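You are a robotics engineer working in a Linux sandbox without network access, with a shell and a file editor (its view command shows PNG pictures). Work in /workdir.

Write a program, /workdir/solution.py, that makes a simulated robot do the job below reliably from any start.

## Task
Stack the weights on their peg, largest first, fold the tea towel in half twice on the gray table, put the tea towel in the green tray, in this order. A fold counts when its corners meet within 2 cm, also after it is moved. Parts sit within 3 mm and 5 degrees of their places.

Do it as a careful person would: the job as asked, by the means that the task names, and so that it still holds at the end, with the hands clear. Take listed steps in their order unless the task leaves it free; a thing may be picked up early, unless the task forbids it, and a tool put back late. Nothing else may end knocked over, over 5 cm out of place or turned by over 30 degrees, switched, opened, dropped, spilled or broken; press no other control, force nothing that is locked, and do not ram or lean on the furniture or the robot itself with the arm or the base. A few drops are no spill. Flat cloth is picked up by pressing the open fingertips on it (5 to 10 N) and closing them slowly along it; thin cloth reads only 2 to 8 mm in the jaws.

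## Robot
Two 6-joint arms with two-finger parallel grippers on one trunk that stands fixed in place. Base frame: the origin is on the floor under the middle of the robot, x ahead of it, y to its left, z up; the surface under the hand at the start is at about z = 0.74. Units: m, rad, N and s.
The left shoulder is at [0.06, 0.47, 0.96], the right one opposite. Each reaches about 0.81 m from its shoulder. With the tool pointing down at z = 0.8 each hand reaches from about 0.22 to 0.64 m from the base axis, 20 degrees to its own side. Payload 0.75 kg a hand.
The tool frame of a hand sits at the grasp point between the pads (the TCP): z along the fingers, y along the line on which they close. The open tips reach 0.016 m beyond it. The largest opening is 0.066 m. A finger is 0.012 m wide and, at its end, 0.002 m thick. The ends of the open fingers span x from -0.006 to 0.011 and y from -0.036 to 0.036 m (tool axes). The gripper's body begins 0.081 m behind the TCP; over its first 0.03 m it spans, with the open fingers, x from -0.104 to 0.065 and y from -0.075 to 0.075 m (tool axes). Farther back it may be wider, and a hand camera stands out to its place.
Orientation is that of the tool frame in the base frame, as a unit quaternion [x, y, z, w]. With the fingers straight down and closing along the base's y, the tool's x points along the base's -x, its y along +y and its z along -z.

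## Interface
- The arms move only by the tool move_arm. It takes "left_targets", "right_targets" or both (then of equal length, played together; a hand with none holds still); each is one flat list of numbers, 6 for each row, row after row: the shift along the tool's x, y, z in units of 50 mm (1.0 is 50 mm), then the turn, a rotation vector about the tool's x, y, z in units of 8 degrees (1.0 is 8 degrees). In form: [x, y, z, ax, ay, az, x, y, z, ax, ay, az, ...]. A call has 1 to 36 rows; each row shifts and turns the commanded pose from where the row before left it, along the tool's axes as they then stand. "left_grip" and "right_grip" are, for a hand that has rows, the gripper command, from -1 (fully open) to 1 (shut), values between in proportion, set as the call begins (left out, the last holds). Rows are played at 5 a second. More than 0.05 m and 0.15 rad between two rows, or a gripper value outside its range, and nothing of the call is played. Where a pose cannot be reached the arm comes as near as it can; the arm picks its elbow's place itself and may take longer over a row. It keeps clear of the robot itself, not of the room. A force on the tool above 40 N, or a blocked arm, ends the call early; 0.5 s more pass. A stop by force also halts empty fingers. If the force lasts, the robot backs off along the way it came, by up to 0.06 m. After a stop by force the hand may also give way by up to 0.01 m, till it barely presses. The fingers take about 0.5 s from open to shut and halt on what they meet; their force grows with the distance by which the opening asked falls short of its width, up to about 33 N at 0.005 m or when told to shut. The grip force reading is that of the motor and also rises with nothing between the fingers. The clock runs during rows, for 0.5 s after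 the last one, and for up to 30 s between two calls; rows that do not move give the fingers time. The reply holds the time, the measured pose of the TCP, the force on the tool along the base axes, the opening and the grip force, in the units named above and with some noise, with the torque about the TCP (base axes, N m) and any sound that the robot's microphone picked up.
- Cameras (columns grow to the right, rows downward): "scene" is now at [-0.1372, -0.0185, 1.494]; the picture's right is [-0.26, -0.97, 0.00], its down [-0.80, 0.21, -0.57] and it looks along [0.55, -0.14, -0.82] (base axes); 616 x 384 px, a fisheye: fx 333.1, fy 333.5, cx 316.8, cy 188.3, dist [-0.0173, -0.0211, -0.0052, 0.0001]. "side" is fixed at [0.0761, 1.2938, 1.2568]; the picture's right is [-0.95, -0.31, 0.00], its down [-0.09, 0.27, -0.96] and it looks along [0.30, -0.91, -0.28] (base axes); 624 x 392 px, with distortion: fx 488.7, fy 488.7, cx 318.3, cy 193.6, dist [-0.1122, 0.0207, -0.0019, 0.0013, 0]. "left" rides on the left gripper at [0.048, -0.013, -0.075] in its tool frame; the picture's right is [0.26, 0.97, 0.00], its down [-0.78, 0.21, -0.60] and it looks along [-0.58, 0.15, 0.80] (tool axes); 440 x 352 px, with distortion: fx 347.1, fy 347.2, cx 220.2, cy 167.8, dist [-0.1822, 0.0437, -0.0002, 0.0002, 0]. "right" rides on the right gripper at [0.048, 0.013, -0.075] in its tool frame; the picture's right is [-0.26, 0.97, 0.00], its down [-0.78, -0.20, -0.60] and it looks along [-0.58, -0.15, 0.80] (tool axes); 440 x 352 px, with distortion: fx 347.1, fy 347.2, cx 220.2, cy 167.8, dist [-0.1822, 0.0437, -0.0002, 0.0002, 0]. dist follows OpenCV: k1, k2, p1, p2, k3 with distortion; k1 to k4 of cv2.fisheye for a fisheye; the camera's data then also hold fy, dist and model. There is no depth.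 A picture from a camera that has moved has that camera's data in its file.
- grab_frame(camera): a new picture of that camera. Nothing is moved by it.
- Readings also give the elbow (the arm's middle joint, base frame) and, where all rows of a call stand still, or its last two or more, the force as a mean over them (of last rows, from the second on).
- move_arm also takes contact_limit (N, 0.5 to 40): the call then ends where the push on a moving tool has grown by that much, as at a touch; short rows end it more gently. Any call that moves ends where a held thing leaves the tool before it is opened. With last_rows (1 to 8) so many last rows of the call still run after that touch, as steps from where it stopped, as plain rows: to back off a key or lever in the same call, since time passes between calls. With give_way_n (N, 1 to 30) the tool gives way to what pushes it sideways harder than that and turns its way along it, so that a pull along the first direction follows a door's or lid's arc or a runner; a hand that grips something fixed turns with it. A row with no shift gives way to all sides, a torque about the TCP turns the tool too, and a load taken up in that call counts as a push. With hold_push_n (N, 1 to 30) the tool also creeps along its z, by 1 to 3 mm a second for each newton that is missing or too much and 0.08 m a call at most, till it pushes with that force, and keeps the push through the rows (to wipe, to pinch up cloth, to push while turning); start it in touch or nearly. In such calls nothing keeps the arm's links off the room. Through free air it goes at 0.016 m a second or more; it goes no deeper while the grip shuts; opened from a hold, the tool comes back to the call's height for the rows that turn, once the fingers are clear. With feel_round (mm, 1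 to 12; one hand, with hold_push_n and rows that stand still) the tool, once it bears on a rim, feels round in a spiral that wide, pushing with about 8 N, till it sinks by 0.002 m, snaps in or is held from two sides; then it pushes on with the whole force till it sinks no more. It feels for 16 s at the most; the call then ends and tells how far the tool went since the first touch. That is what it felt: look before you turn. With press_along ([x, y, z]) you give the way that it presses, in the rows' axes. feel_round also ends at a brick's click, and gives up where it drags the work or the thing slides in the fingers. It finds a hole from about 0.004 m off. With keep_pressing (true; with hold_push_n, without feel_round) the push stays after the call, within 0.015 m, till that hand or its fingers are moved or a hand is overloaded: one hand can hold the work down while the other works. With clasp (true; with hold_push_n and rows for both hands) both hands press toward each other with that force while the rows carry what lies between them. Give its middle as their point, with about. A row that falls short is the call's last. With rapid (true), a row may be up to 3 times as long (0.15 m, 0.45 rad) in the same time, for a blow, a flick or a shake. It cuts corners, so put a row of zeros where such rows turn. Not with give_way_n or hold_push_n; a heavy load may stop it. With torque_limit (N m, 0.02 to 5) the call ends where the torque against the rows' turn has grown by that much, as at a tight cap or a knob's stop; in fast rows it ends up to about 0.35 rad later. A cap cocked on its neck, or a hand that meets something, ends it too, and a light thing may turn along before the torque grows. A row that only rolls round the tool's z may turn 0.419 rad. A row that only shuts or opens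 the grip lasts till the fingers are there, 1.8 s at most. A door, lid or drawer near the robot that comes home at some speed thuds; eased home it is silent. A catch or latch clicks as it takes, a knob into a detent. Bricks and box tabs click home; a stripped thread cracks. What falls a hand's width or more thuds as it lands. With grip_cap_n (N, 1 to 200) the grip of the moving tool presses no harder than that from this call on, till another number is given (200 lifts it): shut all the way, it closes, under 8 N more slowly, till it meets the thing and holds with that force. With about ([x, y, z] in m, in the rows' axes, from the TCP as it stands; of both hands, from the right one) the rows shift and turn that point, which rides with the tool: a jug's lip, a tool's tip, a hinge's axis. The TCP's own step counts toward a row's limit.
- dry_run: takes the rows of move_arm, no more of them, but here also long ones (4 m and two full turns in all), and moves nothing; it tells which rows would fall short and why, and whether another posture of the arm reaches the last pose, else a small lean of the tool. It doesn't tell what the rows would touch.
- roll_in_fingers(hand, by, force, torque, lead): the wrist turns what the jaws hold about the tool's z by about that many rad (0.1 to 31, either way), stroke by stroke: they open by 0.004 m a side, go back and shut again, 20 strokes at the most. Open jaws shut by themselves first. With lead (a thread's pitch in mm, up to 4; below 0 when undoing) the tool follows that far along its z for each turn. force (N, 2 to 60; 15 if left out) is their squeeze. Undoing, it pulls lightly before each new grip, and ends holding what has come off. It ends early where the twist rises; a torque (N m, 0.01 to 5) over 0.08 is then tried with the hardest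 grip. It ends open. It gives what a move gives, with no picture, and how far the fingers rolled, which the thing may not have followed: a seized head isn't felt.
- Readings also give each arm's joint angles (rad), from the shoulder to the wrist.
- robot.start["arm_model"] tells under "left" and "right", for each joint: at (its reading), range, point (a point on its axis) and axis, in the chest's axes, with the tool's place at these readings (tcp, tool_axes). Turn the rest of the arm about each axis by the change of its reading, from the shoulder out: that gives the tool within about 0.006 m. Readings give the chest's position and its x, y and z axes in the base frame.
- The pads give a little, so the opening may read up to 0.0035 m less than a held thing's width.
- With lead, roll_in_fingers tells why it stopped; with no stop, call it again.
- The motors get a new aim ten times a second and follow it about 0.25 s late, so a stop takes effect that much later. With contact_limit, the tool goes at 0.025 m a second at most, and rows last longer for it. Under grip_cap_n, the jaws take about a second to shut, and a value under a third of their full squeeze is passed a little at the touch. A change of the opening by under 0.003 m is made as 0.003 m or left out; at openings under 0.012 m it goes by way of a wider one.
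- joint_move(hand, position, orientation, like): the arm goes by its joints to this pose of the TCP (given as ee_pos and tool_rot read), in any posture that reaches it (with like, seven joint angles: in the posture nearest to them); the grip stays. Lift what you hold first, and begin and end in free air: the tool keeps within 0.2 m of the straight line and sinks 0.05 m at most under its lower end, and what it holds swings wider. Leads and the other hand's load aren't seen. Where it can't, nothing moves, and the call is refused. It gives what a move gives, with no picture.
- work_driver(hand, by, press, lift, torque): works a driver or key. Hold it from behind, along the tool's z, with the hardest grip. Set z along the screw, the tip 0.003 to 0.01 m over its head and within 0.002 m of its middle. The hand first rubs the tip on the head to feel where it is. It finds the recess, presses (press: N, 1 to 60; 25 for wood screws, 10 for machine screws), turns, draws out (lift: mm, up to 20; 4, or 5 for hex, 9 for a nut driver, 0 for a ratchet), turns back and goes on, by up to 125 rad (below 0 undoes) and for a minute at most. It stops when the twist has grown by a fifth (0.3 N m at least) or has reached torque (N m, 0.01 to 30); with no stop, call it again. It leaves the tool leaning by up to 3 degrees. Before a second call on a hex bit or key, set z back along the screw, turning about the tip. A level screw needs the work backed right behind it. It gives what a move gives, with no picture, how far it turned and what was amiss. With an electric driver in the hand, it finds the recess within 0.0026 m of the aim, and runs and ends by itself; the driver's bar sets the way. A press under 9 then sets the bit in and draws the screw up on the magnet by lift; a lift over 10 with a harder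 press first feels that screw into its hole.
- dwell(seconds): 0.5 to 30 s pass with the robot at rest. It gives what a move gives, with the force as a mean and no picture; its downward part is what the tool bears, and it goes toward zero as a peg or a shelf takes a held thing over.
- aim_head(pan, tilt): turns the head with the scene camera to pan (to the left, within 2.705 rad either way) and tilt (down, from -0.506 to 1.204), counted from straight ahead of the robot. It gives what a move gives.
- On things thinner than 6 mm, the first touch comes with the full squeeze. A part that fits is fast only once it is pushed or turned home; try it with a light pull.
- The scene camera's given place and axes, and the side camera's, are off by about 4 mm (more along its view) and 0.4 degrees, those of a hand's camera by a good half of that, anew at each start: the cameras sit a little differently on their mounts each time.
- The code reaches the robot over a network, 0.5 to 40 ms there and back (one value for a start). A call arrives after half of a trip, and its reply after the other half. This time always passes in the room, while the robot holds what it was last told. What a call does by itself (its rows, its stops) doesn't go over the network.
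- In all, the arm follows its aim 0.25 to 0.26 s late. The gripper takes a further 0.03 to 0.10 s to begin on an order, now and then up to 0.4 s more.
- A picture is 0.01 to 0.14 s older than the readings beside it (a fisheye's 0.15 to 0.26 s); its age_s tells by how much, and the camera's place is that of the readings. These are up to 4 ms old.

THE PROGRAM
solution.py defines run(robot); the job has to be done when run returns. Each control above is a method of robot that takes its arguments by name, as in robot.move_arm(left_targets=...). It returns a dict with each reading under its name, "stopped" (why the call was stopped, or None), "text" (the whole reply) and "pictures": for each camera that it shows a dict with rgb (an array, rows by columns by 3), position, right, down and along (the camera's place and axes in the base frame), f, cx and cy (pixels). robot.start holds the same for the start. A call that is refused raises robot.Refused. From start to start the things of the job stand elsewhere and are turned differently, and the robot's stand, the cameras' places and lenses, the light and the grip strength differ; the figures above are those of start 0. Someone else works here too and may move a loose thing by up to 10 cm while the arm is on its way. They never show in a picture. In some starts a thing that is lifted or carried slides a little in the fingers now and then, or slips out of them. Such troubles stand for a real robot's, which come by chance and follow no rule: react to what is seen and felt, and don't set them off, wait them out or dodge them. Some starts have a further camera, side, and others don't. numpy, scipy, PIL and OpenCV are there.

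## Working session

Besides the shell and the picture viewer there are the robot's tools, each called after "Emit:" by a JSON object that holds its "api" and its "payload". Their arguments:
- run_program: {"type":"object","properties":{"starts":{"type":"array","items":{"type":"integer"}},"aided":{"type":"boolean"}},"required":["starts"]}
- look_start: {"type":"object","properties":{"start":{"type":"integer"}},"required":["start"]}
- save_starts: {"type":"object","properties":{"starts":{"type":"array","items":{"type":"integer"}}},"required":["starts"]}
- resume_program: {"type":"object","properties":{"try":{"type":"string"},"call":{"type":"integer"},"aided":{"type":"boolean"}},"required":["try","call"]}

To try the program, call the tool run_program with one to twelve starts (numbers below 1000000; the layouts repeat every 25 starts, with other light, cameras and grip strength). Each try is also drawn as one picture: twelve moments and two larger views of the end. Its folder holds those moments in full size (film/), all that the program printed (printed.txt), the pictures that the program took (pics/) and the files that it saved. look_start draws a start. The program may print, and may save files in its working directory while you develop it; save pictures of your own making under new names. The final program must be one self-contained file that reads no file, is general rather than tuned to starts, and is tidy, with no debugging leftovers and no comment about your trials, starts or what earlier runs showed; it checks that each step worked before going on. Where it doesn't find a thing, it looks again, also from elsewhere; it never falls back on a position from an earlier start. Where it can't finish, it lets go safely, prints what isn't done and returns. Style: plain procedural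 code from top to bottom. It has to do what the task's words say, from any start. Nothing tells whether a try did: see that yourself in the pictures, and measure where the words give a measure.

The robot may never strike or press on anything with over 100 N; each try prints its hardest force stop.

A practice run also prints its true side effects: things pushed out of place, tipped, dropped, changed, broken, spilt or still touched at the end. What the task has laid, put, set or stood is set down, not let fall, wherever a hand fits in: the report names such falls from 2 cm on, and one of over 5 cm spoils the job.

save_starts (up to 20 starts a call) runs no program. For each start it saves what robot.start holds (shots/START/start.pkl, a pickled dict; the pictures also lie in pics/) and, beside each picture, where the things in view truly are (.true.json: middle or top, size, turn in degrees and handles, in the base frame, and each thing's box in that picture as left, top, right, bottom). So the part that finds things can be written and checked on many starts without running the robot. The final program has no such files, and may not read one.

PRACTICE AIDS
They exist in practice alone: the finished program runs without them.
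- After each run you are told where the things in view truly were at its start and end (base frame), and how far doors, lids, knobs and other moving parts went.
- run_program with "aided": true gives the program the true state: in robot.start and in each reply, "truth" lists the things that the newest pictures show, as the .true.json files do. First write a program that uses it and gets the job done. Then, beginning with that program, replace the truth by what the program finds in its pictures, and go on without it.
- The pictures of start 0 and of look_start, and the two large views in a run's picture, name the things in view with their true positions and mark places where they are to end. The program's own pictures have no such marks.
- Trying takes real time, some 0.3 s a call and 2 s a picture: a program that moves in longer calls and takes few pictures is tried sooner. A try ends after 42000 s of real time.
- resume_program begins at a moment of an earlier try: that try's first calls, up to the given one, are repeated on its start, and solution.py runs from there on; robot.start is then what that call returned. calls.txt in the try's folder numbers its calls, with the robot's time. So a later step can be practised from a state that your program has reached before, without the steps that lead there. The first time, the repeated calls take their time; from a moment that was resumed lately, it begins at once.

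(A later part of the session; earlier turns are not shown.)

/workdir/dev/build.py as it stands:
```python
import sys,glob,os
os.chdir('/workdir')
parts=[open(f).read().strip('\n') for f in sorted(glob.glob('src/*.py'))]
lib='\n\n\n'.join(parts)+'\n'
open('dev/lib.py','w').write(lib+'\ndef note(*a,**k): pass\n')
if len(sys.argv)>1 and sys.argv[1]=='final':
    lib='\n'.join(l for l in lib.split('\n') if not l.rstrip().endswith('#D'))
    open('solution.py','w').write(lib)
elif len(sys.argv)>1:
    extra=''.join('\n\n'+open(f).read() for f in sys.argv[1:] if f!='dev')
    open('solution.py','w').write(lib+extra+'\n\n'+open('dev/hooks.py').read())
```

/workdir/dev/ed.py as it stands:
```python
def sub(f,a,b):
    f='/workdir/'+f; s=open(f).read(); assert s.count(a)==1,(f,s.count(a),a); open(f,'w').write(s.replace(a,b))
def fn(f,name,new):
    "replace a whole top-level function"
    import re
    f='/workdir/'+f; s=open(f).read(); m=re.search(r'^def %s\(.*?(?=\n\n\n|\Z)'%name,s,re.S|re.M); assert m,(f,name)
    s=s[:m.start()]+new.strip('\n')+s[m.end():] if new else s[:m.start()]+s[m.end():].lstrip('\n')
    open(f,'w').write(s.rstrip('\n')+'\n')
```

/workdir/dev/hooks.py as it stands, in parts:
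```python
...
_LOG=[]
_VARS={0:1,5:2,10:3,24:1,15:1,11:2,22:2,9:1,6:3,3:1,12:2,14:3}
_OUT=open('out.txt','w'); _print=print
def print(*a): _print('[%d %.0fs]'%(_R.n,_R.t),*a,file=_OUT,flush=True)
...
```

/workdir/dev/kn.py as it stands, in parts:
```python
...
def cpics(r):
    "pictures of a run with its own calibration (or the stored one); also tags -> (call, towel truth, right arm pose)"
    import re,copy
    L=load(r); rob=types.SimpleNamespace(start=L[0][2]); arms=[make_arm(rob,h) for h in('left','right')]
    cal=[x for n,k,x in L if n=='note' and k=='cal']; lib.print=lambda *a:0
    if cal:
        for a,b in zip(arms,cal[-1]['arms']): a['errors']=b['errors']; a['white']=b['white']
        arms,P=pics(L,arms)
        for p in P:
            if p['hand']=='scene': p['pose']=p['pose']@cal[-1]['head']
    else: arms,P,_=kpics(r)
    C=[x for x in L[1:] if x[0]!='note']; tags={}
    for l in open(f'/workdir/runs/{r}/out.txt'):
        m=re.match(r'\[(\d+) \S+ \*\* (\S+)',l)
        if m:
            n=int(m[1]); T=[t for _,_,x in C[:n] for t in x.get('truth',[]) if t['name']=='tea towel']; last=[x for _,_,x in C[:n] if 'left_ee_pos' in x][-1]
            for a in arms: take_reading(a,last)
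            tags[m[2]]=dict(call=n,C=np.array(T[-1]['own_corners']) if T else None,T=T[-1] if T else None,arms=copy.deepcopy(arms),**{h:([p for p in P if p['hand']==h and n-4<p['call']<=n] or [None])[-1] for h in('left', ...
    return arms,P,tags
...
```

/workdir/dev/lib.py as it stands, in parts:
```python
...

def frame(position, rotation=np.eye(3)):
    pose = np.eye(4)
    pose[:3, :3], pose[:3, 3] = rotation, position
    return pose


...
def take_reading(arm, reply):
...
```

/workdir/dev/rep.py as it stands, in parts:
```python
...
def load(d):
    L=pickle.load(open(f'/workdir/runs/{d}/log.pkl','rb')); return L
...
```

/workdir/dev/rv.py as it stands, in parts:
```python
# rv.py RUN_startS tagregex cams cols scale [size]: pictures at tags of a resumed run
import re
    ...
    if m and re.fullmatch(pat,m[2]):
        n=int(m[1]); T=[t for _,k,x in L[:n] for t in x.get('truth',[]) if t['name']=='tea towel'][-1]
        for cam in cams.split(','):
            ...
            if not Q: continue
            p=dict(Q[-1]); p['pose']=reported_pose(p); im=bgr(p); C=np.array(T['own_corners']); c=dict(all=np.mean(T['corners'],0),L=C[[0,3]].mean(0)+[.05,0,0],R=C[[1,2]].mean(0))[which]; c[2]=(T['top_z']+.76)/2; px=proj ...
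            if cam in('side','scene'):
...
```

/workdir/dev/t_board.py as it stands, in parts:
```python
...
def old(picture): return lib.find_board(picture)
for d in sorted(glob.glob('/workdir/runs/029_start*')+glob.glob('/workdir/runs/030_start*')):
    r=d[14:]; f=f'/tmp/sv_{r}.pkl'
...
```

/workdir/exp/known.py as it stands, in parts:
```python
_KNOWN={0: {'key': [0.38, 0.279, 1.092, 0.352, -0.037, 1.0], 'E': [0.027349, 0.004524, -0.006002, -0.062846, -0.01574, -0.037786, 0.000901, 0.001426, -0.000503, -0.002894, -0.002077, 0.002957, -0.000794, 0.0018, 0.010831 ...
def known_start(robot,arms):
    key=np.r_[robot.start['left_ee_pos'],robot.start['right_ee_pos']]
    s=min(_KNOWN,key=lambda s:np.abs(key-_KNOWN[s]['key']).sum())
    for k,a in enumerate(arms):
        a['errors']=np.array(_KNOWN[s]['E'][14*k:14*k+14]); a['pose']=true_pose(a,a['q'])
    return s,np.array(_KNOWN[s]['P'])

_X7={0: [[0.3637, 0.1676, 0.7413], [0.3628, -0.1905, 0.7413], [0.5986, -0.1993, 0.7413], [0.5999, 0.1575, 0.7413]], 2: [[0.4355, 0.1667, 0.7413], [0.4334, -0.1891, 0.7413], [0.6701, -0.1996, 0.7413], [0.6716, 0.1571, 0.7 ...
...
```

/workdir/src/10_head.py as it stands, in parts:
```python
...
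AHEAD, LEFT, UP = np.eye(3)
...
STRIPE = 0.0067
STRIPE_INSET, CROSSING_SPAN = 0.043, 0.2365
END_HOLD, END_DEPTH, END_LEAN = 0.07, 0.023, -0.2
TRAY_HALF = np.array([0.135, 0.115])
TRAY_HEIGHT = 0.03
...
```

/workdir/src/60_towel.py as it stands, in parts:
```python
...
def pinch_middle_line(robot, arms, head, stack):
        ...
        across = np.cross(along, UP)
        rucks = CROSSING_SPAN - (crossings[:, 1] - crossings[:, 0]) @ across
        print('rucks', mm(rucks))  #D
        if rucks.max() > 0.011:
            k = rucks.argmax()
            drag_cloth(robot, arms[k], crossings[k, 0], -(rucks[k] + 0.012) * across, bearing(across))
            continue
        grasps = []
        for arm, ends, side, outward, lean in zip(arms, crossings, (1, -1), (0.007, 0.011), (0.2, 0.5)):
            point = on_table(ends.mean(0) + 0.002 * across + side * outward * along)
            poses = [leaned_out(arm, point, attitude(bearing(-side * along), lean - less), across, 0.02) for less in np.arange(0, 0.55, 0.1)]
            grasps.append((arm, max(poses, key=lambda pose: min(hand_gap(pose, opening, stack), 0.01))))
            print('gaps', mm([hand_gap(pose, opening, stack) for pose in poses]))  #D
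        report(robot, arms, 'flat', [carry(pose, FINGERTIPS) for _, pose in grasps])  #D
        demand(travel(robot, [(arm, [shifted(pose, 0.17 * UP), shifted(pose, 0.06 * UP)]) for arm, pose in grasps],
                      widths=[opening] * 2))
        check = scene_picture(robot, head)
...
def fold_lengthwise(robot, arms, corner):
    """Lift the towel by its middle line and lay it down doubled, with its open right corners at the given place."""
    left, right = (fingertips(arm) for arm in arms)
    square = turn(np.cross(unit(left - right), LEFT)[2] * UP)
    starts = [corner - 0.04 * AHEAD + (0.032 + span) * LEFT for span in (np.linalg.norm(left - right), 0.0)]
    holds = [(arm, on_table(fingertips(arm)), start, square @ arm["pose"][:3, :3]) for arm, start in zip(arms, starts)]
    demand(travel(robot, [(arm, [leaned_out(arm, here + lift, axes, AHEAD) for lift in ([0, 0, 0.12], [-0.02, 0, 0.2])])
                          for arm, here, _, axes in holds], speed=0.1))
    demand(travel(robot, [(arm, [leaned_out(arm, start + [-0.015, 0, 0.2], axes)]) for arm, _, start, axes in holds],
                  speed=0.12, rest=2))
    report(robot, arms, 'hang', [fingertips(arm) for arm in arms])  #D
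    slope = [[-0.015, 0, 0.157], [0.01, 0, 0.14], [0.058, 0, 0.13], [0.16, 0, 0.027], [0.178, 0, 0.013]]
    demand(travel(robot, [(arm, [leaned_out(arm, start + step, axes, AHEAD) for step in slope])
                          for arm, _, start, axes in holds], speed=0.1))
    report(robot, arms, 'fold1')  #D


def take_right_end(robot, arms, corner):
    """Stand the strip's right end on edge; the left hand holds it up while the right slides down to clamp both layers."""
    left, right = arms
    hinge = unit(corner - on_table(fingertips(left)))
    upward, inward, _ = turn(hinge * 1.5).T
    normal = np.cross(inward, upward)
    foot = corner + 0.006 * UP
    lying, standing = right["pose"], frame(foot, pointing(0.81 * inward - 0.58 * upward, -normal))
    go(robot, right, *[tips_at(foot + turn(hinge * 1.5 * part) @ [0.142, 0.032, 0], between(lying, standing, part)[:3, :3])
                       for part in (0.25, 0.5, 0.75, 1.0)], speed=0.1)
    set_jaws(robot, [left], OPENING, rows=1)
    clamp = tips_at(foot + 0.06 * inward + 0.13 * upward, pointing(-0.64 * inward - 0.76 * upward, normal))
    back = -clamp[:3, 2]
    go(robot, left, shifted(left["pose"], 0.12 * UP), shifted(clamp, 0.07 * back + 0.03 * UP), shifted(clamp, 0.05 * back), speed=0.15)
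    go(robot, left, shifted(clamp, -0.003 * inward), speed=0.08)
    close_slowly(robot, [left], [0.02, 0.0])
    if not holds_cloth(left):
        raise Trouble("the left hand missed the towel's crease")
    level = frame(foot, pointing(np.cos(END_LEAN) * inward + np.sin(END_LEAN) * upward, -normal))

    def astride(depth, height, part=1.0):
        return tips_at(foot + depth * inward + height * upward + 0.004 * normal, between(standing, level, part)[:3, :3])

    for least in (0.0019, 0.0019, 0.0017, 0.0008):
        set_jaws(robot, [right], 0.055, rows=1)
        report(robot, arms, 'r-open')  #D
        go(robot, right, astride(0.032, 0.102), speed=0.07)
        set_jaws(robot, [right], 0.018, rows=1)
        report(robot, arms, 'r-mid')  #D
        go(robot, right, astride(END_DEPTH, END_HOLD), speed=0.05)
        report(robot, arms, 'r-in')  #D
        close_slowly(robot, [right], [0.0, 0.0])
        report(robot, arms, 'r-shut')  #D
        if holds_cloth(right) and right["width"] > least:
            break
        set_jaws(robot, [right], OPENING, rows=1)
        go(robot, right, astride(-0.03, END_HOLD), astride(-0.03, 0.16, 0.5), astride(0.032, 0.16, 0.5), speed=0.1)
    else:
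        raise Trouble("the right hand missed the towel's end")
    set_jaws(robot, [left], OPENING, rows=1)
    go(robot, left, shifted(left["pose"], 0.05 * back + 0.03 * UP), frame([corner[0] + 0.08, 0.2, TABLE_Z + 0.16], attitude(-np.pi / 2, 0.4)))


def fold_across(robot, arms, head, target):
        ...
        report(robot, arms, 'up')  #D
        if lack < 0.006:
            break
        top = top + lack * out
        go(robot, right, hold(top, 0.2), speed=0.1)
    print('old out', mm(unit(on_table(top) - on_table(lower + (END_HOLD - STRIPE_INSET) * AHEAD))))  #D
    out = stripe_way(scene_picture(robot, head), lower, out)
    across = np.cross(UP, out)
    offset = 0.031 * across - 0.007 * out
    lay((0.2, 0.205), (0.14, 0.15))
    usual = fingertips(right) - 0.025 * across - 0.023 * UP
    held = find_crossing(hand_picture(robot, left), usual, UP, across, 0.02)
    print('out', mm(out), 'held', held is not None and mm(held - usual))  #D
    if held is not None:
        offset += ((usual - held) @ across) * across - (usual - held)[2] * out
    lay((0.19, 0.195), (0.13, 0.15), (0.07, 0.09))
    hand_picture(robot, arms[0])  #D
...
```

View /workdir/view/a.png

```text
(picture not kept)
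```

```bash
cd /workdir; grep -n -i "inset" exp/cloth4.py exp/cloth5.py exp/com*.py | head; cat dev/kn.py; cat dev/t_ho.py; cd dev; cat > mkknown.py <<'E'
from rep import *
import base64,glob
K={}
for d in sorted(glob.glob('/workdir/runs/029_start*')+glob.glob('/workdir/runs/03[01]_start*')):
    L=load(d[14:]); s=int(d.split('start')[1]); st=L[0][2]
    cal=[r for n,k,r in L if n=='note' and k=='cal'][-1]
    T={t['name']:t for t in st['truth']}; C=np.array(T['tea towel']['own_corners'])
    things=[(n[:3],np.round(t['centre'][:2],2).tolist()) for n,t in T.items() if ('pattern' in n or 'peg' in n) and t['centre'][1]<max(C[:,1].max(),.27)+.035]
    print(s,s%25,C[0,:2].round(2),things,'side' in st['pictures'])
    K[s]=(np.r_[st['pictures']['scene']['position'],st['left_ee_pos']].tolist(),[a['errors'].tolist() for a in cal['arms']],cal['head'].tolist())
open('../exp/known2.py','w').write('KNOWN='+repr(K)+'''
def known_start(robot,arms):
    key=np.r_[robot.start['pictures']['scene']['position'],robot.start['left_ee_pos']]
    s=min(KNOWN,key=lambda s:np.abs(key-KNOWN[s][0]).sum())
    for a,e in zip(arms,KNOWN[s][1]): a['errors']=np.array(e); take_reading(a,robot.start)
    return s,np.array(KNOWN[s][2])
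''')
E
python3 mkknown.py; sed -n '/^def calibrate/,$p' ../src/40_calib.py; sed -n '/^def overview/,/^$/p' ../src/35_scene.py
```

```text
exp/cloth5.py:25:    C=corners(robot); inset,across={0:(.032,.079),10:(.047,.079),9:(.032,.047),2:(.047,.047),7:(.036,.063),24:(.036,.079)}[s]
exp/cloth5.py:28:    w=inset+.012; ye=max(C[1,1],C[2,1])
exp/cloth5.py:29:    A=[arms[1]]; a=A[0]; RS=[attitude(0)]; P=[np.array([C[1:3,0].mean()+across,ye+inset,0])]
exp/cloth5.py:36:    C=corners(robot); L=.443-inset; yl=yend+inset
exp/cloth5.py:39:    C=corners(robot); P=[np.array([C[[0,3],0].mean()+across,C[[0,3],1].mean()-inset,0])]
exp/com3.py:9:def fold2(robot,arms,v,depth,fwd,to,inset=.012,over=.008):
exp/com3.py:14:    H=[hold(main,E-out*(.009+inset),attitude(bearing(-out),0),.066)]; pinch(robot,H,10,to=to,above=.06); z=UP*(tipz(main)+.003)
exp/com4.py:24:def fold2(robot,arms,v,f,roll,to,inset=.02,over=.004):
exp/com4.py:29:    H=[hold(main,E-out*inset,attitude(bearing(-out),0),.066)]; pinch(robot,H,10,to=to,above=.06); z=UP*(tipz(main)+.003)
from rep import *
exec(open('/workdir/exp/known.py').read())
GAUGE={0:(2,-2.7),2:(-1.6,-.7),5:(9.6,-3.9),7:(1.4,0),8:(1.9,-.3),9:(-.2,-3.9),10:(-6.4,-.5),13:(0,-1.5),15:(.3,-2.9),24:(-.8,-2.1)}
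def kpics(r):
    L=load(r); rob=types.SimpleNamespace(start=L[0][2]); arms=[make_arm(rob,h) for h in('left','right')]
    s,SP=known_start(rob,arms); arms,P=pics(L,arms)
    for p in P:
        if p['hand']=='scene': p['pose']=SP
    return arms,P,np.r_[GAUGE[s],0]/1000
def cpics(r):
    "pictures of a run with its own calibration (or the stored one); also tags -> (call, towel truth, right arm pose)"
    import re,copy
    L=load(r); rob=types.SimpleNamespace(start=L[0][2]); arms=[make_arm(rob,h) for h in('left','right')]
    cal=[x for n,k,x in L if n=='note' and k=='cal']; lib.print=lambda *a:0
    if cal:
        for a,b in zip(arms,cal[-1]['arms']): a['errors']=b['errors']; a['white']=b['white']
        arms,P=pics(L,arms)
        for p in P:
            if p['hand']=='scene': p['pose']=p['pose']@cal[-1]['head']
    else: arms,P,_=kpics(r)
    C=[x for x in L[1:] if x[0]!='note']; tags={}
    for l in open(f'/workdir/runs/{r}/out.txt'):
        m=re.match(r'\[(\d+) \S+ \*\* (\S+)',l)
        if m:
            n=int(m[1]); T=[t for _,_,x in C[:n] for t in x.get('truth',[]) if t['name']=='tea towel']; last=[x for _,_,x in C[:n] if 'left_ee_pos' in x][-1]
            for a in arms: take_reading(a,last)
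            tags[m[2]]=dict(call=n,C=np.array(T[-1]['own_corners']) if T else None,T=T[-1] if T else None,arms=copy.deepcopy(arms),**{h:([p for p in P if p['hand']==h and n-4<p['call']<=n] or [None])[-1] for h in('left','right','scene')})
    return arms,P,tags
def mm(v): return str(np.round(np.asarray(v)*1000).astype(int).tolist()).replace(' ','')
lib.mm=mm
from tg import *
import re
for r,T in each(sys.argv[1]):
    if 'r-open' not in T: continue
    txt=open(f'/workdir/runs/{r}/out.txt').read(); pl=[float(x) for x in re.search(r'plan (.*)',txt)[1].split()]; c=on_table([max(pl[1],.265),pl[3]])
    o=[r.replace('_start',':')]
    if 'hang' in T:
        h=T['hang']; L,R=[fingertips(a) for a in h['arms']]; L0,R0=[fingertips(a) for a in T['pinch']['arms']]
        o.append('sag'+mm(h['T']['centre'][2]-(L[2]+R[2])/2)+' sp'+mm(np.linalg.norm(L-R)-np.linalg.norm(L0-R0))+' Fy%d,%d'%(h['arms'][0]['force'][1],h['arms'][1]['force'][1]))
    t=T['r-open']; L,R=[fingertips(a) for a in t['arms']]
    o.append('f1'+mm((T['fold1']['C'][1]-c)[:2])+' L'+mm(L-c)+' R'+mm(R-c)+' top'+mm(t['T']['top_z']-.74)+' C1'+mm(t['C'][1]-c)+' C2'+mm(t['C'][2]-c))
    t=T['r-shut']; R=fingertips(t['arms'][1]); o.append('R'+mm(R-c))
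    if 'up' in T: t=T['up']; R=fingertips(t['arms'][1]); o.append('up'+mm(t['C'][1:3].mean(0)-R))
    if 'half' in T: t=T['half']; R=fingertips(t['arms'][1]); o.append('half'+mm(t['C'][1:3].mean(0)-R))
    m=re.search(r'held (\S+)\n',txt[txt.find('old out'):]); o.append(m[1] if m else '')
    print(' '.join(o))
1 1 [0.31 0.28] [('peg', [0.58, 0.3]), ('ora', [0.44, 0.31])] True
11 11 [0.26 0.28] [('peg', [0.39, 0.31]), ('ora', [0.29, 0.28])] True
12 12 [0.36 0.28] [('yel', [0.33, 0.3]), ('red', [0.41, 0.28])] True
14 14 [0.31 0.23] [('peg', [0.63, 0.26]), ('yel', [0.48, 0.28])] True
16 16 [0.31 0.23] [('ora', [0.49, 0.29]), ('pur', [0.28, 0.23])] True
17 17 [0.34 0.21] [('ora', [0.43, 0.28]), ('red', [0.28, 0.27])] True
18 18 [0.31 0.23] [('ora', [0.44, 0.3]), ('pur', [0.3, 0.24]), ('red', [0.46, 0.23])] True
22 22 [0.36 0.28] [('peg', [0.6, 0.31])] True
23 23 [0.31 0.23] [('peg', [0.55, 0.24]), ('ora', [0.41, 0.3]), ('pur', [0.32, 0.26])] True
3 3 [0.27 0.22] [('pur', [0.4, 0.26]), ('yel', [0.31, 0.3])] True
4 4 [0.32 0.16] [('peg', [0.6, 0.24]), ('ora', [0.44, 0.26]), ('pur', [0.33, 0.24])] True
6 6 [0.31 0.28] [('peg', [0.62, 0.31])] True
26 1 [0.31 0.28] [('peg', [0.58, 0.3]), ('ora', [0.44, 0.31])] True
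27 2 [0.4  0.21] [('ora', [0.5, 0.26])] True
32 7 [0.31 0.33] [('yel', [0.48, 0.33])] True
33 8 [0.31 0.28] [('peg', [0.6, 0.28]), ('ora', [0.42, 0.28])] True
34 9 [0.31 0.21] [('pur', [0.34, 0.28]), ('red', [0.43, 0.25])] True
38 13 [0.26 0.13] [('peg', [0.38, 0.3]), ('blu', [0.48, 0.28]), ('ora', [0.39, 0.14]), ('yel', [0.29, 0.26]), ('red', [0.56, 0.16])] True
40 15 [0.26 0.23] [('peg', [0.54, 0.23]), ('red', [0.3, 0.26])] True
43 18 [0.31 0.23] [('ora', [0.44, 0.3]), ('pur', [0.3, 0.24]), ('red', [0.46, 0.23])] True
44 19 [0.3  0.26] [('ora', [0.46, 0.3])] True
45 20 [0.34 0.22] [('ora', [0.44, 0.3]), ('pur', [0.29, 0.27])] True
46 21 [0.31 0.23] [('peg', [0.59, 0.29]), ('ora', [0.3, 0.3]), ('red', [0.45, 0.24])] True
49 24 [0.3  0.11] [('blu', [0.3, 0.29]), ('ora', [0.46, 0.18]), ('pur', [0.37, 0.22]), ('yel', [0.29, 0.18]), ('red', [0.58, 0.19])] True
25 0 [0.32 0.21] [('peg', [0.59, 0.28]), ('ora', [0.43, 0.29]), ('pur', [0.29, 0.29])] True
28 3 [0.27 0.22] [('pur', [0.4, 0.26]), ('yel', [0.31, 0.3])] True
30 5 [0.36 0.18] [('peg', [0.64, 0.27]), ('blu', [0.34, 0.28]), ('ora', [0.52, 0.19]), ('pur', [0.47, 0.3]), ('red', [0.38, 0.19])] True
31 6 [0.31 0.28] [('peg', [0.62, 0.31])] True
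35 10 [0.31 0.23] [('peg', [0.62, 0.24]), ('ora', [0.44, 0.24]), ('pur', [0.29, 0.3])] True
36 11 [0.26 0.28] [('peg', [0.39, 0.31]), ('ora', [0.29, 0.28])] True
37 12 [0.36 0.28] [('yel', [0.33, 0.3]), ('red', [0.41, 0.28])] True
39 14 [0.31 0.23] [('peg', [0.63, 0.26]), ('yel', [0.48, 0.28])] True
47 22 [0.36 0.28] [('peg', [0.6, 0.31])] True
59 9 [0.31 0.21] [('pur', [0.34, 0.28]), ('red', [0.43, 0.25])] True
65 15 [0.26 0.23] [('peg', [0.54, 0.23]), ('red', [0.3, 0.26])] True
74 24 [0.3  0.11] [('blu', [0.3, 0.29]), ('ora', [0.46, 0.18]), ('pur', [0.37, 0.22]), ('yel', [0.29, 0.18]), ('red', [0.58, 0.19])] True
def calibrate(robot, arms):
    """Measure the errors of arms and cameras on the flat towel. Returns the correction of the head camera's pose."""
    for pan, tilt in ((0.0, 0.88), (0.0, 0.88), (0.12, 0.84), (-0.12, 0.92)):
        robot.aim_head(pan=pan, tilt=tilt)
        park(robot, arms)
        before = scene_picture(robot, np.eye(4))
        towel, crossings = find_flat_towel(before), flat_towel_crossings(before)
        if crossings is None:
            continue
        views = calibration_tour(robot, arms, towel)
        park(robot, arms)
        after = flat_towel_crossings(scene_picture(robot, np.eye(4)))
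        if after is None or np.median(np.linalg.norm(after - crossings, axis=2)) > 0.004:
            continue
        misfit = fit_errors(arms, [before] + views, towel)
        print('misfit', misfit.round(2))  #D
        if np.median(misfit) < 0.5:
            for arm in arms:
                arm["white"] = np.median([white_of(view["rgb"]) for view in views if view["hand"] == arm["hand"]], axis=0)
            return head_error(before, project(before, crossings.reshape(4, 3), reported_pose(before)), views)
    raise Trouble("the flat tea towel is not to be seen")
def overview(picture, z=TABLE_Z + 0.002):
    grid = table_grid((0.12, -0.85), (1.0, 0.7), 0.002, z)
    return grid, sample(balanced(picture["rgb"]), project(picture, grid))
```

```bash
cd /workdir/dev && cat > /tmp/e2.py <<'E'
from ed import *
T='src/60_towel.py'
sub(T,'(1, -1), (0.007, 0.011), (0.2, 0.5)):','(1, -1), ({1: 0.024, 2: 0.034}[VAR], STRIPE_INSET - PINCH_INSET), (0.2, 0.5)):')
sub(T,'(0.032 + span) * LEFT','(PINCH_INSET + span) * LEFT')
sub(T,'@ [0.142, 0.032, 0]','@ [0.145, PINCH_INSET, 0]')
sub(T,'foot + 0.06 * inward + 0.13 * upward','foot + 0.045 * inward + 0.133 * upward')
sub(T,'astride(0.032, 0.102)','astride(0.03, 0.102)')
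sub(T,'astride(0.032, 0.16, 0.5)','astride(PINCH_INSET, 0.16, 0.5)')
sub(T,'offset = 0.031 * across - 0.007 * out','offset = 0.029 * across - 0.003 * out')
sub('src/10_head.py','STRIPE_INSET, CROSSING_SPAN = 0.043, 0.2365\n','STRIPE_INSET, CROSSING_SPAN = 0.043, 0.2365\nPINCH_INSET = 0.016\n')
sub('dev/hooks.py','_VARS={0:1,5:2,10:3,24:1,15:1,11:2,22:2,9:1,6:3,3:1,12:2,14:3}','_VARS={11:1,12:2,3:1,24:2,1:1,5:2,13:1,7:2,8:1,16:2,20:1,23:2}')
E
PYTHONPATH=. python3 /tmp/e2.py && cd .. && python3 dev/build.py dev && cat dev/t_fk2.py
```

```text
from fake import *
import copy
for r in sys.argv[1:]:
    tags=pickle.load(open(f'/tmp/tg_{r}.pkl','rb')); L=load(r); cal=[x for n,k,x in L if n=='note' and k=='cal'][-1]
    for V in (1,2):
        lib.VAR=V; lib.report=lambda rob,arms,tag,*a:print('  ',tag,rob.n,round(rob.t)); lib.print=lambda *a:0
        rob=Fake(L[0][2]); arms=[make_arm(rob,h) for h in('left','right')]
        def sc(t): p=dict(tags[t]['scene']); p.pop('pose'); rob.scene=p
        sc('flat'); lib.pinch_middle_line(rob,arms,cal['head'],np.array([[1,1,1.]]))
        lib.fold_lengthwise(rob,arms,on_table([.265,-.17]))
        sc('tray'); cr=tags['fold2']['C'].mean(0)+[.04,-.04,0]
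        fc,ft=lib.find_crossing,lib.find_tray; tr=ft(tags['flat']['scene'])
        lib.find_crossing=lambda p,n,*a:n; lib.stripe_way=lambda p,c,w:w; lib.find_tray=lambda p,b=None:tr if b is None or V==1 else dict(b,middle=b['middle']+[.03,-.03,0])
        try: lib.put_in_tray(rob,arms,cal['head'],cr,-LEFT)
        except Trouble as e: print(e)
        lib.find_crossing,lib.find_tray=fc,ft
```

Emit:
{"api": "run_program", "payload": {"starts": [61,62,53,99,51,55,63,57,58,41,70,48], "aided": true}}

```text
start 61: the program ran to its end; ended at 433 s after 353 calls; force stops 0; side effects: none; picture: runs/033_start61/film.png
truly, at the start (base frame, m): peg stand middle [0.39, 0.308, 0.795], turned -174.0 degrees; blue pattern weight middle [0.549, 0.372, 0.756], turned 79.0 degrees; orange pattern weight middle [0.292, 0.283, 0.753], turned 88.0 degrees; purple pattern weight middle [0.522, 0.444, 0.756], turned 96.0 degrees; yellow pattern weight middle [0.381, 0.467, 0.756], turned 126.0 degrees; red pattern weight middle [0.452, 0.431, 0.756], turned 19.0 degrees; tea towel middle [0.421, 0.047, 0.741], its own corners [[0.259, 0.277, 0.741], [0.262, -0.166, 0.741], [0.577, -0.176, 0.742], [0.575, 0.268, 0.741]], 100% lying open; gray table top [0.582, -0.13, 0.74], turned 90.0 degrees; linen tray top [0.44, -0.371, 0.744], turned -74.0 degrees; weights board middle [0.402, 0.395, 0.744], turned 90.0 degrees
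truly, at the end (base frame, m): peg stand middle [0.39, 0.336, 0.795], turned -174.0 degrees; blue pattern weight middle [0.39, 0.336, 0.768], turned 77.0 degrees; orange pattern weight middle [0.391, 0.335, 0.782], turned 131.0 degrees; purple pattern weight middle [0.39, 0.335, 0.796], turned 93.0 degrees; yellow pattern weight middle [0.39, 0.336, 0.81], turned 156.0 degrees; red pattern weight middle [0.389, 0.335, 0.824], turned 11.0 degrees; tea towel middle [0.444, -0.381, 0.748], its own corners [[0.337, -0.295, 0.745], [0.344, -0.307, 0.749], [0.339, -0.307, 0.751], [0.341, -0.309, 0.745]], 27% lying open; gray table top [0.582, -0.13, 0.74], turned 90.0 degrees; linen tray top [0.44, -0.371, 0.744], turned -74.0 degrees; weights board middle [0.402, 0.395, 0.744], turned 90.0 degrees; green tray middle [0.44, -0.371, 0.755], turned -74.0 degrees

start 62: the program ran to its end; ended at 449 s after 353 calls; force stops 0; side effects: none; picture: runs/033_start62/film.png
truly, at the start (base frame, m): peg stand middle [0.652, 0.341, 0.793], turned 28.0 degrees; blue pattern weight middle [0.345, 0.386, 0.756], turned -30.0 degrees; orange pattern weight middle [0.476, 0.317, 0.756], turned -153.0 degrees; purple pattern weight middle [0.536, 0.41, 0.756], turned -98.0 degrees; yellow pattern weight middle [0.332, 0.3, 0.755], turned -79.0 degrees; red pattern weight middle [0.411, 0.282, 0.752], turned 14.0 degrees; tea towel middle [0.521, 0.047, 0.741], its own corners [[0.359, 0.277, 0.741], [0.361, -0.167, 0.741], [0.677, -0.176, 0.742], [0.675, 0.267, 0.741]], 100% lying open; gray table top [0.682, -0.13, 0.74], turned 90.0 degrees; linen tray top [0.616, -0.373, 0.744], turned -103.0 degrees; weights board middle [0.483, 0.393, 0.744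], turned 92.0 degrees
truly, at the end (base frame, m): peg stand middle [0.616, 0.342, 0.795], turned 28.0 degrees; blue pattern weight middle [0.615, 0.342, 0.768], turned 26.0 degrees; orange pattern weight middle [0.616, 0.342, 0.782], turned -146.0 degrees; purple pattern weight middle [0.617, 0.341, 0.796], turned -93.0 degrees; yellow pattern weight middle [0.616, 0.341, 0.81], turned 62.0 degrees; red pattern weight middle [0.615, 0.343, 0.824], turned 74.0 degrees; tea towel middle [0.62, -0.39, 0.749], its own corners [[0.531, -0.29, 0.745], [0.537, -0.296, 0.749], [0.53, -0.293, 0.751], [0.532, -0.305, 0.745]], 26% lying open; gray table top [0.682, -0.13, 0.74], turned 90.0 degrees; linen tray top [0.616, -0.373, 0.744], turned -103.0 degrees; weights board middle [0.483, 0.392, 0.744], turned 92.0 degrees

start 53: the program ran to its end; ended at 435 s after 348 calls; force stops 0; side effects: none; picture: runs/033_start53/film.png
truly, at the start (base frame, m): peg stand middle [0.63, 0.335, 0.794], turned -138.0 degrees; blue pattern weight middle [0.367, 0.374, 0.756], turned 94.0 degrees; orange pattern weight middle [0.479, 0.32, 0.756], turned -124.0 degrees; purple pattern weight middle [0.405, 0.263, 0.756], turned 148.0 degrees; yellow pattern weight middle [0.306, 0.295, 0.752], turned -94.0 degrees; red pattern weight middle [0.443, 0.414, 0.756], turned 167.0 degrees; tea towel middle [0.441, -0.005, 0.741], its own corners [[0.273, 0.22, 0.741], [0.288, -0.223, 0.741], [0.603, -0.223, 0.742], [0.589, 0.219, 0.741]], 100% lying open; gray table top [0.632, -0.18, 0.74], turned 90.0 degrees; linen tray top [0.568, -0.406, 0.744], turned -78.0 degrees; weights board middle [0.47, 0.336, 0.744], turned 94.0 degrees
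truly, at the end (base frame, m): peg stand middle [0.597, 0.333, 0.795], turned -139.0 degrees; blue pattern weight middle [0.597, 0.332, 0.768], turned 140.0 degrees; orange pattern weight middle [0.597, 0.333, 0.782], turned -127.0 degrees; purple pattern weight middle [0.597, 0.333, 0.796], turned 173.0 degrees; yellow pattern weight middle [0.597, 0.334, 0.81], turned 60.0 degrees; red pattern weight middle [0.597, 0.334, 0.824], turned 168.0 degrees; tea towel middle [0.57, -0.421, 0.749], its own corners [[0.454, -0.355, 0.745], [0.461, -0.356, 0.749], [0.452, -0.36, 0.751], [0.46, -0.367, 0.745]], 26% lying open; gray table top [0.632, -0.18, 0.74], turned 90.0 degrees; linen tray top [0.568, -0.406, 0.744], turned -78.0 degrees

start 99: the program ran to its end; ended at 476 s after 374 calls; force stops 0; side effects: none; picture: runs/033_start99/film.png
truly, at the start (base frame, m): peg stand middle [0.591, 0.307, 0.795], turned 87.0 degrees; blue pattern weight middle [0.301, 0.292, 0.756], turned 16.0 degrees; orange pattern weight middle [0.465, 0.177, 0.756], turned 170.0 degrees; purple pattern weight middle [0.366, 0.218, 0.756], turned 107.0 degrees; yellow pattern weight middle [0.292, 0.181, 0.755], turned -12.0 degrees; red pattern weight middle [0.578, 0.192, 0.756], turned 101.0 degrees; tea towel middle [0.466, -0.12, 0.741], its own corners [[0.305, 0.11, 0.741], [0.306, -0.333, 0.741], [0.622, -0.343, 0.742], [0.62, 0.1, 0.741]], 100% lying open; gray table top [0.632, -0.28, 0.74], turned 90.0 degrees; linen tray top [0.553, -0.553, 0.744], turned -90.0 degrees; weights board middle [0.447, 0.244, 0.744], turned 89.0 degrees
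truly, at the end (base frame, m): peg stand middle [0.575, 0.305, 0.795], turned 87.0 degrees; blue pattern weight middle [0.574, 0.304, 0.768], turned 87.0 degrees; orange pattern weight middle [0.574, 0.305, 0.782], turned 179.0 degrees; purple pattern weight middle [0.574, 0.305, 0.796], turned 137.0 degrees; yellow pattern weight middle [0.574, 0.305, 0.81], turned 139.0 degrees; red pattern weight middle [0.575, 0.304, 0.824], turned 92.0 degrees; tea towel middle [0.557, -0.576, 0.749], its own corners [[0.459, -0.484, 0.745], [0.468, -0.488, 0.749], [0.458, -0.493, 0.751], [0.462, -0.498, 0.745]], 26% lying open; gray table top [0.632, -0.28, 0.74], turned 90.0 degrees; linen tray top [0.553, -0.553, 0.744], turned -90.0 degrees; green tray middle [0.553, -0.553, 0.755], turned -90.0 degrees

start 51: the program ran to its end; ended at 440 s after 356 calls; force stops 0; side effects: none; picture: runs/033_start51/film.png
truly, at the start (base frame, m): peg stand middle [0.58, 0.302, 0.795], turned -16.0 degrees; blue pattern weight middle [0.6, 0.478, 0.756], turned -153.0 degrees; orange pattern weight middle [0.442, 0.308, 0.756], turned 13.0 degrees; purple pattern weight middle [0.294, 0.455, 0.754], turned -32.0 degrees; yellow pattern weight middle [0.428, 0.407, 0.756], turned 138.0 degrees; red pattern weight middle [0.51, 0.441, 0.756], turned -159.0 degrees; tea towel middle [0.471, 0.047, 0.741], its own corners [[0.309, 0.277, 0.741], [0.312, -0.166, 0.741], [0.627, -0.176, 0.742], [0.625, 0.268, 0.741]], 100% lying open; gray table top [0.632, -0.13, 0.74], turned 90.0 degrees; linen tray top [0.492, -0.333, 0.744], turned -97.0 degrees; weights board middle [0.452, 0.395, 0.744], turned 90.0 degrees
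truly, at the end (base frame, m): peg stand middle [0.581, 0.343, 0.795], turned -16.0 degrees; blue pattern weight middle [0.581, 0.343, 0.768], turned -167.0 degrees; orange pattern weight middle [0.58, 0.343, 0.782], turned 40.0 degrees; purple pattern weight middle [0.58, 0.344, 0.796], turned 169.0 degrees; yellow pattern weight middle [0.58, 0.343, 0.81], turned 132.0 degrees; red pattern weight middle [0.58, 0.343, 0.824], turned -177.0 degrees; tea towel middle [0.491, -0.349, 0.75], its own corners [[0.406, -0.244, 0.745], [0.418, -0.252, 0.749], [0.409, -0.252, 0.752], [0.408, -0.257, 0.745]], 25% lying open; gray table top [0.632, -0.13, 0.74], turned 90.0 degrees; linen tray top [0.492, -0.333, 0.744], turned -97.0 degrees; weights board middle [0.452, 0.395, 0.744], turned 90.0 degrees

start 55: the program ran to its end; ended at 430 s after 348 calls; force stops 0; side effects: none; picture: runs/033_start55/film.png
truly, at the start (base frame, m): peg stand middle [0.636, 0.272, 0.795], turned -80.0 degrees; blue pattern weight middle [0.335, 0.278, 0.753], turned -98.0 degrees; orange pattern weight middle [0.522, 0.19, 0.754], turned 65.0 degrees; purple pattern weight middle [0.47, 0.297, 0.756], turned 167.0 degrees; yellow pattern weight middle [0.568, 0.359, 0.756], turned -22.0 degrees; red pattern weight middle [0.376, 0.19, 0.752], turned -35.0 degrees; tea towel middle [0.521, -0.053, 0.741], its own corners [[0.359, 0.177, 0.741], [0.361, -0.267, 0.741], [0.677, -0.276, 0.742], [0.675, 0.167, 0.741]], 100% lying open; gray table top [0.682, -0.23, 0.74], turned 90.0 degrees; linen tray top [0.599, -0.489, 0.744], turned -84.0 degrees; weights board middle [0.502, 0.295, 0.744], turned 90.0 degrees
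truly, at the end (base frame, m): peg stand middle [0.636, 0.272, 0.795], turned -80.0 degrees; blue pattern weight middle [0.635, 0.271, 0.768], turned 26.0 degrees; orange pattern weight middle [0.636, 0.271, 0.782], turned 104.0 degrees; purple pattern weight middle [0.636, 0.271, 0.796], turned -161.0 degrees; yellow pattern weight middle [0.636, 0.272, 0.81], turned -29.0 degrees; red pattern weight middle [0.635, 0.272, 0.824], turned 15.0 degrees; tea towel middle [0.609, -0.524, 0.751], its own corners [[0.507, -0.439, 0.745], [0.514, -0.445, 0.749], [0.505, -0.445, 0.751], [0.512, -0.455, 0.745]], 25% lying open; gray table top [0.682, -0.23, 0.74], turned 90.0 degrees; linen tray top [0.599, -0.489, 0.744], turned -84.0 degrees

start 63: the program ran to its end; ended at 458 s after 357 calls; force stops 0; side effects: none; picture: runs/033_start63/film.png
truly, at the start (base frame, m): peg stand middle [0.38, 0.297, 0.795], turned -177.0 degrees; blue pattern weight middle [0.484, 0.282, 0.756], turned -167.0 degrees; orange pattern weight middle [0.391, 0.135, 0.755], turned 71.0 degrees; purple pattern weight middle [0.299, 0.328, 0.756], turned 85.0 degrees; yellow pattern weight middle [0.292, 0.262, 0.756], turned -17.0 degrees; red pattern weight middle [0.565, 0.159, 0.754], turned -138.0 degrees; tea towel middle [0.421, -0.103, 0.741], its own corners [[0.259, 0.127, 0.741], [0.262, -0.316, 0.741], [0.577, -0.326, 0.742], [0.575, 0.118, 0.741]], 100% lying open; gray table top [0.582, -0.28, 0.74], turned 90.0 degrees; linen tray top [0.484, -0.544, 0.744], turned -67.0 degrees; weights board middle [0.413, 0.234, 0.744], turned 87.0 degrees
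truly, at the end (base frame, m): peg stand middle [0.38, 0.296, 0.795], turned -176.0 degrees; blue pattern weight middle [0.38, 0.295, 0.768], turned -111.0 degrees; orange pattern weight middle [0.379, 0.296, 0.782], turned 106.0 degrees; purple pattern weight middle [0.379, 0.295, 0.796], turned -38.0 degrees; yellow pattern weight middle [0.379, 0.295, 0.81], turned -66.0 degrees; red pattern weight middle [0.38, 0.297, 0.824], turned 179.0 degrees; tea towel middle [0.491, -0.552, 0.749], its own corners [[0.379, -0.477, 0.745], [0.383, -0.489, 0.749], [0.376, -0.487, 0.751], [0.384, -0.496, 0.745]], 27% lying open; gray table top [0.582, -0.28, 0.74], turned 90.0 degrees; linen tray top [0.484, -0.544, 0.744], turned -67.0 degrees; green tray middle [0.484, -0.544, 0.755], turned -67.0 degrees

start 57: the program ran to its end; ended at 471 s after 357 calls; force stops 0; side effects: none; picture: runs/033_start57/film.png
truly, at the start (base frame, m): peg stand middle [0.614, 0.397, 0.793], turned 98.0 degrees; blue pattern weight middle [0.425, 0.473, 0.756], turned -80.0 degrees; orange pattern weight middle [0.384, 0.398, 0.756], turned 10.0 degrees; purple pattern weight middle [0.352, 0.485, 0.756], turned -63.0 degrees; yellow pattern weight middle [0.486, 0.329, 0.752], turned 12.0 degrees; red pattern weight middle [0.546, 0.526, 0.756], turned 92.0 degrees; tea towel middle [0.471, 0.097, 0.741], its own corners [[0.309, 0.327, 0.741], [0.311, -0.117, 0.741], [0.627, -0.126, 0.742], [0.625, 0.317, 0.741]], 100% lying open; gray table top [0.632, -0.08, 0.74], turned 90.0 degrees; linen tray top [0.494, -0.308, 0.744], turned -109.0 degrees; weights board middle [0.447, 0.437, 0.744], turned 92.0 degrees
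truly, at the end (base frame, m): peg stand middle [0.572, 0.396, 0.795], turned 98.0 degrees; blue pattern weight middle [0.571, 0.396, 0.768], turned -88.0 degrees; orange pattern weight middle [0.571, 0.395, 0.782], turned -37.0 degrees; purple pattern weight middle [0.572, 0.396, 0.796], turned 136.0 degrees; yellow pattern weight middle [0.571, 0.395, 0.81], turned -87.0 degrees; red pattern weight middle [0.572, 0.396, 0.824], turned 85.0 degrees; tea towel middle [0.493, -0.319, 0.749], its own corners [[0.431, -0.199, 0.745], [0.432, -0.208, 0.749], [0.425, -0.208, 0.751], [0.431, -0.212, 0.745]], 26% lying open; gray table top [0.632, -0.08, 0.74], turned 90.0 degrees; linen tray top [0.494, -0.308, 0.744], turned -109.0 degrees; weights board middle [0.447, 0.438, 0.744], turned 92.0 degrees

start 58: the program ran to its end; ended at 452 s after 356 calls; force stops 0; side effects: none; picture: runs/033_start58/film.png
truly, at the start (base frame, m): peg stand middle [0.597, 0.278, 0.792], turned -97.0 degrees; blue pattern weight middle [0.297, 0.421, 0.755], turned 11.0 degrees; orange pattern weight middle [0.418, 0.283, 0.753], turned -77.0 degrees; purple pattern weight middle [0.289, 0.319, 0.753], turned -33.0 degrees; yellow pattern weight middle [0.443, 0.368, 0.756], turned 48.0 degrees; red pattern weight middle [0.541, 0.384, 0.756], turned -114.0 degrees; tea towel middle [0.471, 0.047, 0.741], its own corners [[0.309, 0.277, 0.741], [0.312, -0.166, 0.741], [0.627, -0.176, 0.742], [0.625, 0.267, 0.741]], 100% lying open; gray table top [0.632, -0.13, 0.74], turned 90.0 degrees; linen tray top [0.594, -0.373, 0.744], turned -68.0 degrees; weights board middle [0.452, 0.395, 0.744], turned 90.0 degrees
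truly, at the end (base frame, m): peg stand middle [0.594, 0.319, 0.795], turned -97.0 degrees; blue pattern weight middle [0.593, 0.319, 0.768], turned -128.0 degrees; orange pattern weight middle [0.593, 0.319, 0.782], turned -31.0 degrees; purple pattern weight middle [0.593, 0.318, 0.796], turned 114.0 degrees; yellow pattern weight middle [0.594, 0.319, 0.81], turned 48.0 degrees; red pattern weight middle [0.593, 0.319, 0.824], turned -111.0 degrees; tea towel middle [0.614, -0.393, 0.75], its own corners [[0.487, -0.348, 0.745], [0.498, -0.345, 0.749], [0.492, -0.344, 0.751], [0.496, -0.362, 0.745]], 27% lying open; gray table top [0.632, -0.13, 0.74], turned 90.0 degrees; linen tray top [0.594, -0.373, 0.744], turned -68.0 degrees; weights board middle [0.452, 0.395, 0.744], turned 90.0 degrees

start 41: the program ran to its end; ended at 571 s after 440 calls; force stops 1, the hardest at 44 N; side effects: none; picture: runs/033_start41/film.png
truly, at the start (base frame, m): peg stand middle [0.615, 0.343, 0.793], turned 163.0 degrees; blue pattern weight middle [0.293, 0.385, 0.754], turned 150.0 degrees; orange pattern weight middle [0.488, 0.294, 0.756], turned 98.0 degrees; purple pattern weight middle [0.285, 0.233, 0.747], turned 142.0 degrees; yellow pattern weight middle [0.381, 0.373, 0.756], turned -18.0 degrees; red pattern weight middle [0.499, 0.365, 0.756], turned 148.0 degrees; tea towel middle [0.471, -0.003, 0.741], its own corners [[0.309, 0.227, 0.741], [0.311, -0.217, 0.741], [0.627, -0.226, 0.742], [0.625, 0.217, 0.741]], 100% lying open; gray table top [0.632, -0.18, 0.74], turned 90.0 degrees; linen tray top [0.599, -0.422, 0.744], turned -93.0 degrees; weights board middle [0.452, 0.345, 0.744], turned 90.0 degrees
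truly, at the end (base frame, m): peg stand middle [0.579, 0.339, 0.795], turned 163.0 degrees; blue pattern weight middle [0.58, 0.339, 0.768], turned -65.0 degrees; orange pattern weight middle [0.579, 0.339, 0.782], turned 94.0 degrees; purple pattern weight middle [0.579, 0.339, 0.796], turned 88.0 degrees; yellow pattern weight middle [0.578, 0.339, 0.81], turned -49.0 degrees; red pattern weight middle [0.578, 0.34, 0.824], turned 166.0 degrees; tea towel middle [0.6, -0.436, 0.749], its own corners [[0.515, -0.329, 0.745], [0.524, -0.337, 0.749], [0.515, -0.335, 0.751], [0.518, -0.343, 0.745]], 26% lying open; gray table top [0.632, -0.18, 0.74], turned 90.0 degrees; linen tray top [0.599, -0.422, 0.744], turned -93.0 degrees

start 70: the program ran to its end; ended at 452 s after 356 calls; force stops 0; side effects: none; picture: runs/033_start70/film.png
truly, at the start (base frame, m): peg stand middle [0.614, 0.311, 0.793], turned 138.0 degrees; blue pattern weight middle [0.293, 0.388, 0.754], turned 72.0 degrees; orange pattern weight middle [0.437, 0.3, 0.756], turned 90.0 degrees; purple pattern weight middle [0.29, 0.273, 0.753], turned 117.0 degrees; yellow pattern weight middle [0.416, 0.438, 0.756], turned 159.0 degrees; red pattern weight middle [0.511, 0.309, 0.756], turned -88.0 degrees; tea towel middle [0.504, -0.004, 0.741], its own corners [[0.337, 0.222, 0.741], [0.35, -0.221, 0.741], [0.665, -0.223, 0.742], [0.653, 0.22, 0.741]], 100% lying open; gray table top [0.632, -0.18, 0.74], turned 90.0 degrees; linen tray top [0.557, -0.444, 0.744], turned -96.0 degrees; weights board middle [0.452, 0.345, 0.744], turned 90.0 degrees
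truly, at the end (base frame, m): peg stand middle [0.581, 0.299, 0.795], turned 138.0 degrees; blue pattern weight middle [0.581, 0.299, 0.768], turned -151.0 degrees; orange pattern weight middle [0.58, 0.299, 0.782], turned 104.0 degrees; purple pattern weight middle [0.581, 0.298, 0.796], turned -100.0 degrees; yellow pattern weight middle [0.581, 0.3, 0.81], turned 146.0 degrees; red pattern weight middle [0.581, 0.299, 0.824], turned -95.0 degrees; tea towel middle [0.555, -0.461, 0.749], its own corners [[0.462, -0.364, 0.745], [0.475, -0.365, 0.749], [0.467, -0.36, 0.751], [0.464, -0.379, 0.745]], 27% lying open; gray table top [0.632, -0.18, 0.74], turned 90.0 degrees; linen tray top [0.557, -0.444, 0.744], turned -96.0 degrees; green tray middle [0.557, -0.444, 0.755], turned -96.0 degrees; weights board middle [0.452, 0.347, 0.744], turned 89.0 degrees

start 48: the program ran to its end; ended at 478 s after 380 calls; force stops 0; side effects: none; picture: runs/033_start48/film.png
truly, at the start (base frame, m): peg stand middle [0.548, 0.235, 0.793], turned -61.0 degrees; blue pattern weight middle [0.285, 0.384, 0.753], turned 81.0 degrees; orange pattern weight middle [0.413, 0.304, 0.756], turned 3.0 degrees; purple pattern weight middle [0.32, 0.263, 0.756], turned 136.0 degrees; yellow pattern weight middle [0.472, 0.405, 0.756], turned 65.0 degrees; red pattern weight middle [0.566, 0.414, 0.756], turned -171.0 degrees; tea towel middle [0.471, -0.003, 0.741], its own corners [[0.309, 0.227, 0.741], [0.311, -0.217, 0.741], [0.627, -0.226, 0.742], [0.625, 0.217, 0.741]], 100% lying open; gray table top [0.632, -0.18, 0.74], turned 90.0 degrees; linen tray top [0.559, -0.436, 0.744], turned -65.0 degrees; weights board middle [0.452, 0.345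, 0.744], turned 90.0 degrees
truly, at the end (base frame, m): peg stand middle [0.543, 0.276, 0.795], turned -60.0 degrees; blue pattern weight middle [0.542, 0.276, 0.768], turned -151.0 degrees; orange pattern weight middle [0.543, 0.277, 0.782], turned -8.0 degrees; purple pattern weight middle [0.544, 0.276, 0.796], turned -165.0 degrees; yellow pattern weight middle [0.543, 0.277, 0.81], turned 52.0 degrees; red pattern weight middle [0.543, 0.277, 0.824], turned 169.0 degrees; tea towel middle [0.574, -0.456, 0.75], its own corners [[0.454, -0.401, 0.745], [0.461, -0.405, 0.748], [0.451, -0.401, 0.75], [0.461, -0.418, 0.745]], 26% lying open; gray table top [0.632, -0.18, 0.74], turned 90.0 degrees; linen tray top [0.559, -0.436, 0.744], turned -65.0 degrees; weights board middle [0.452, 0.345, 0.744], turned 90.0 degrees
```

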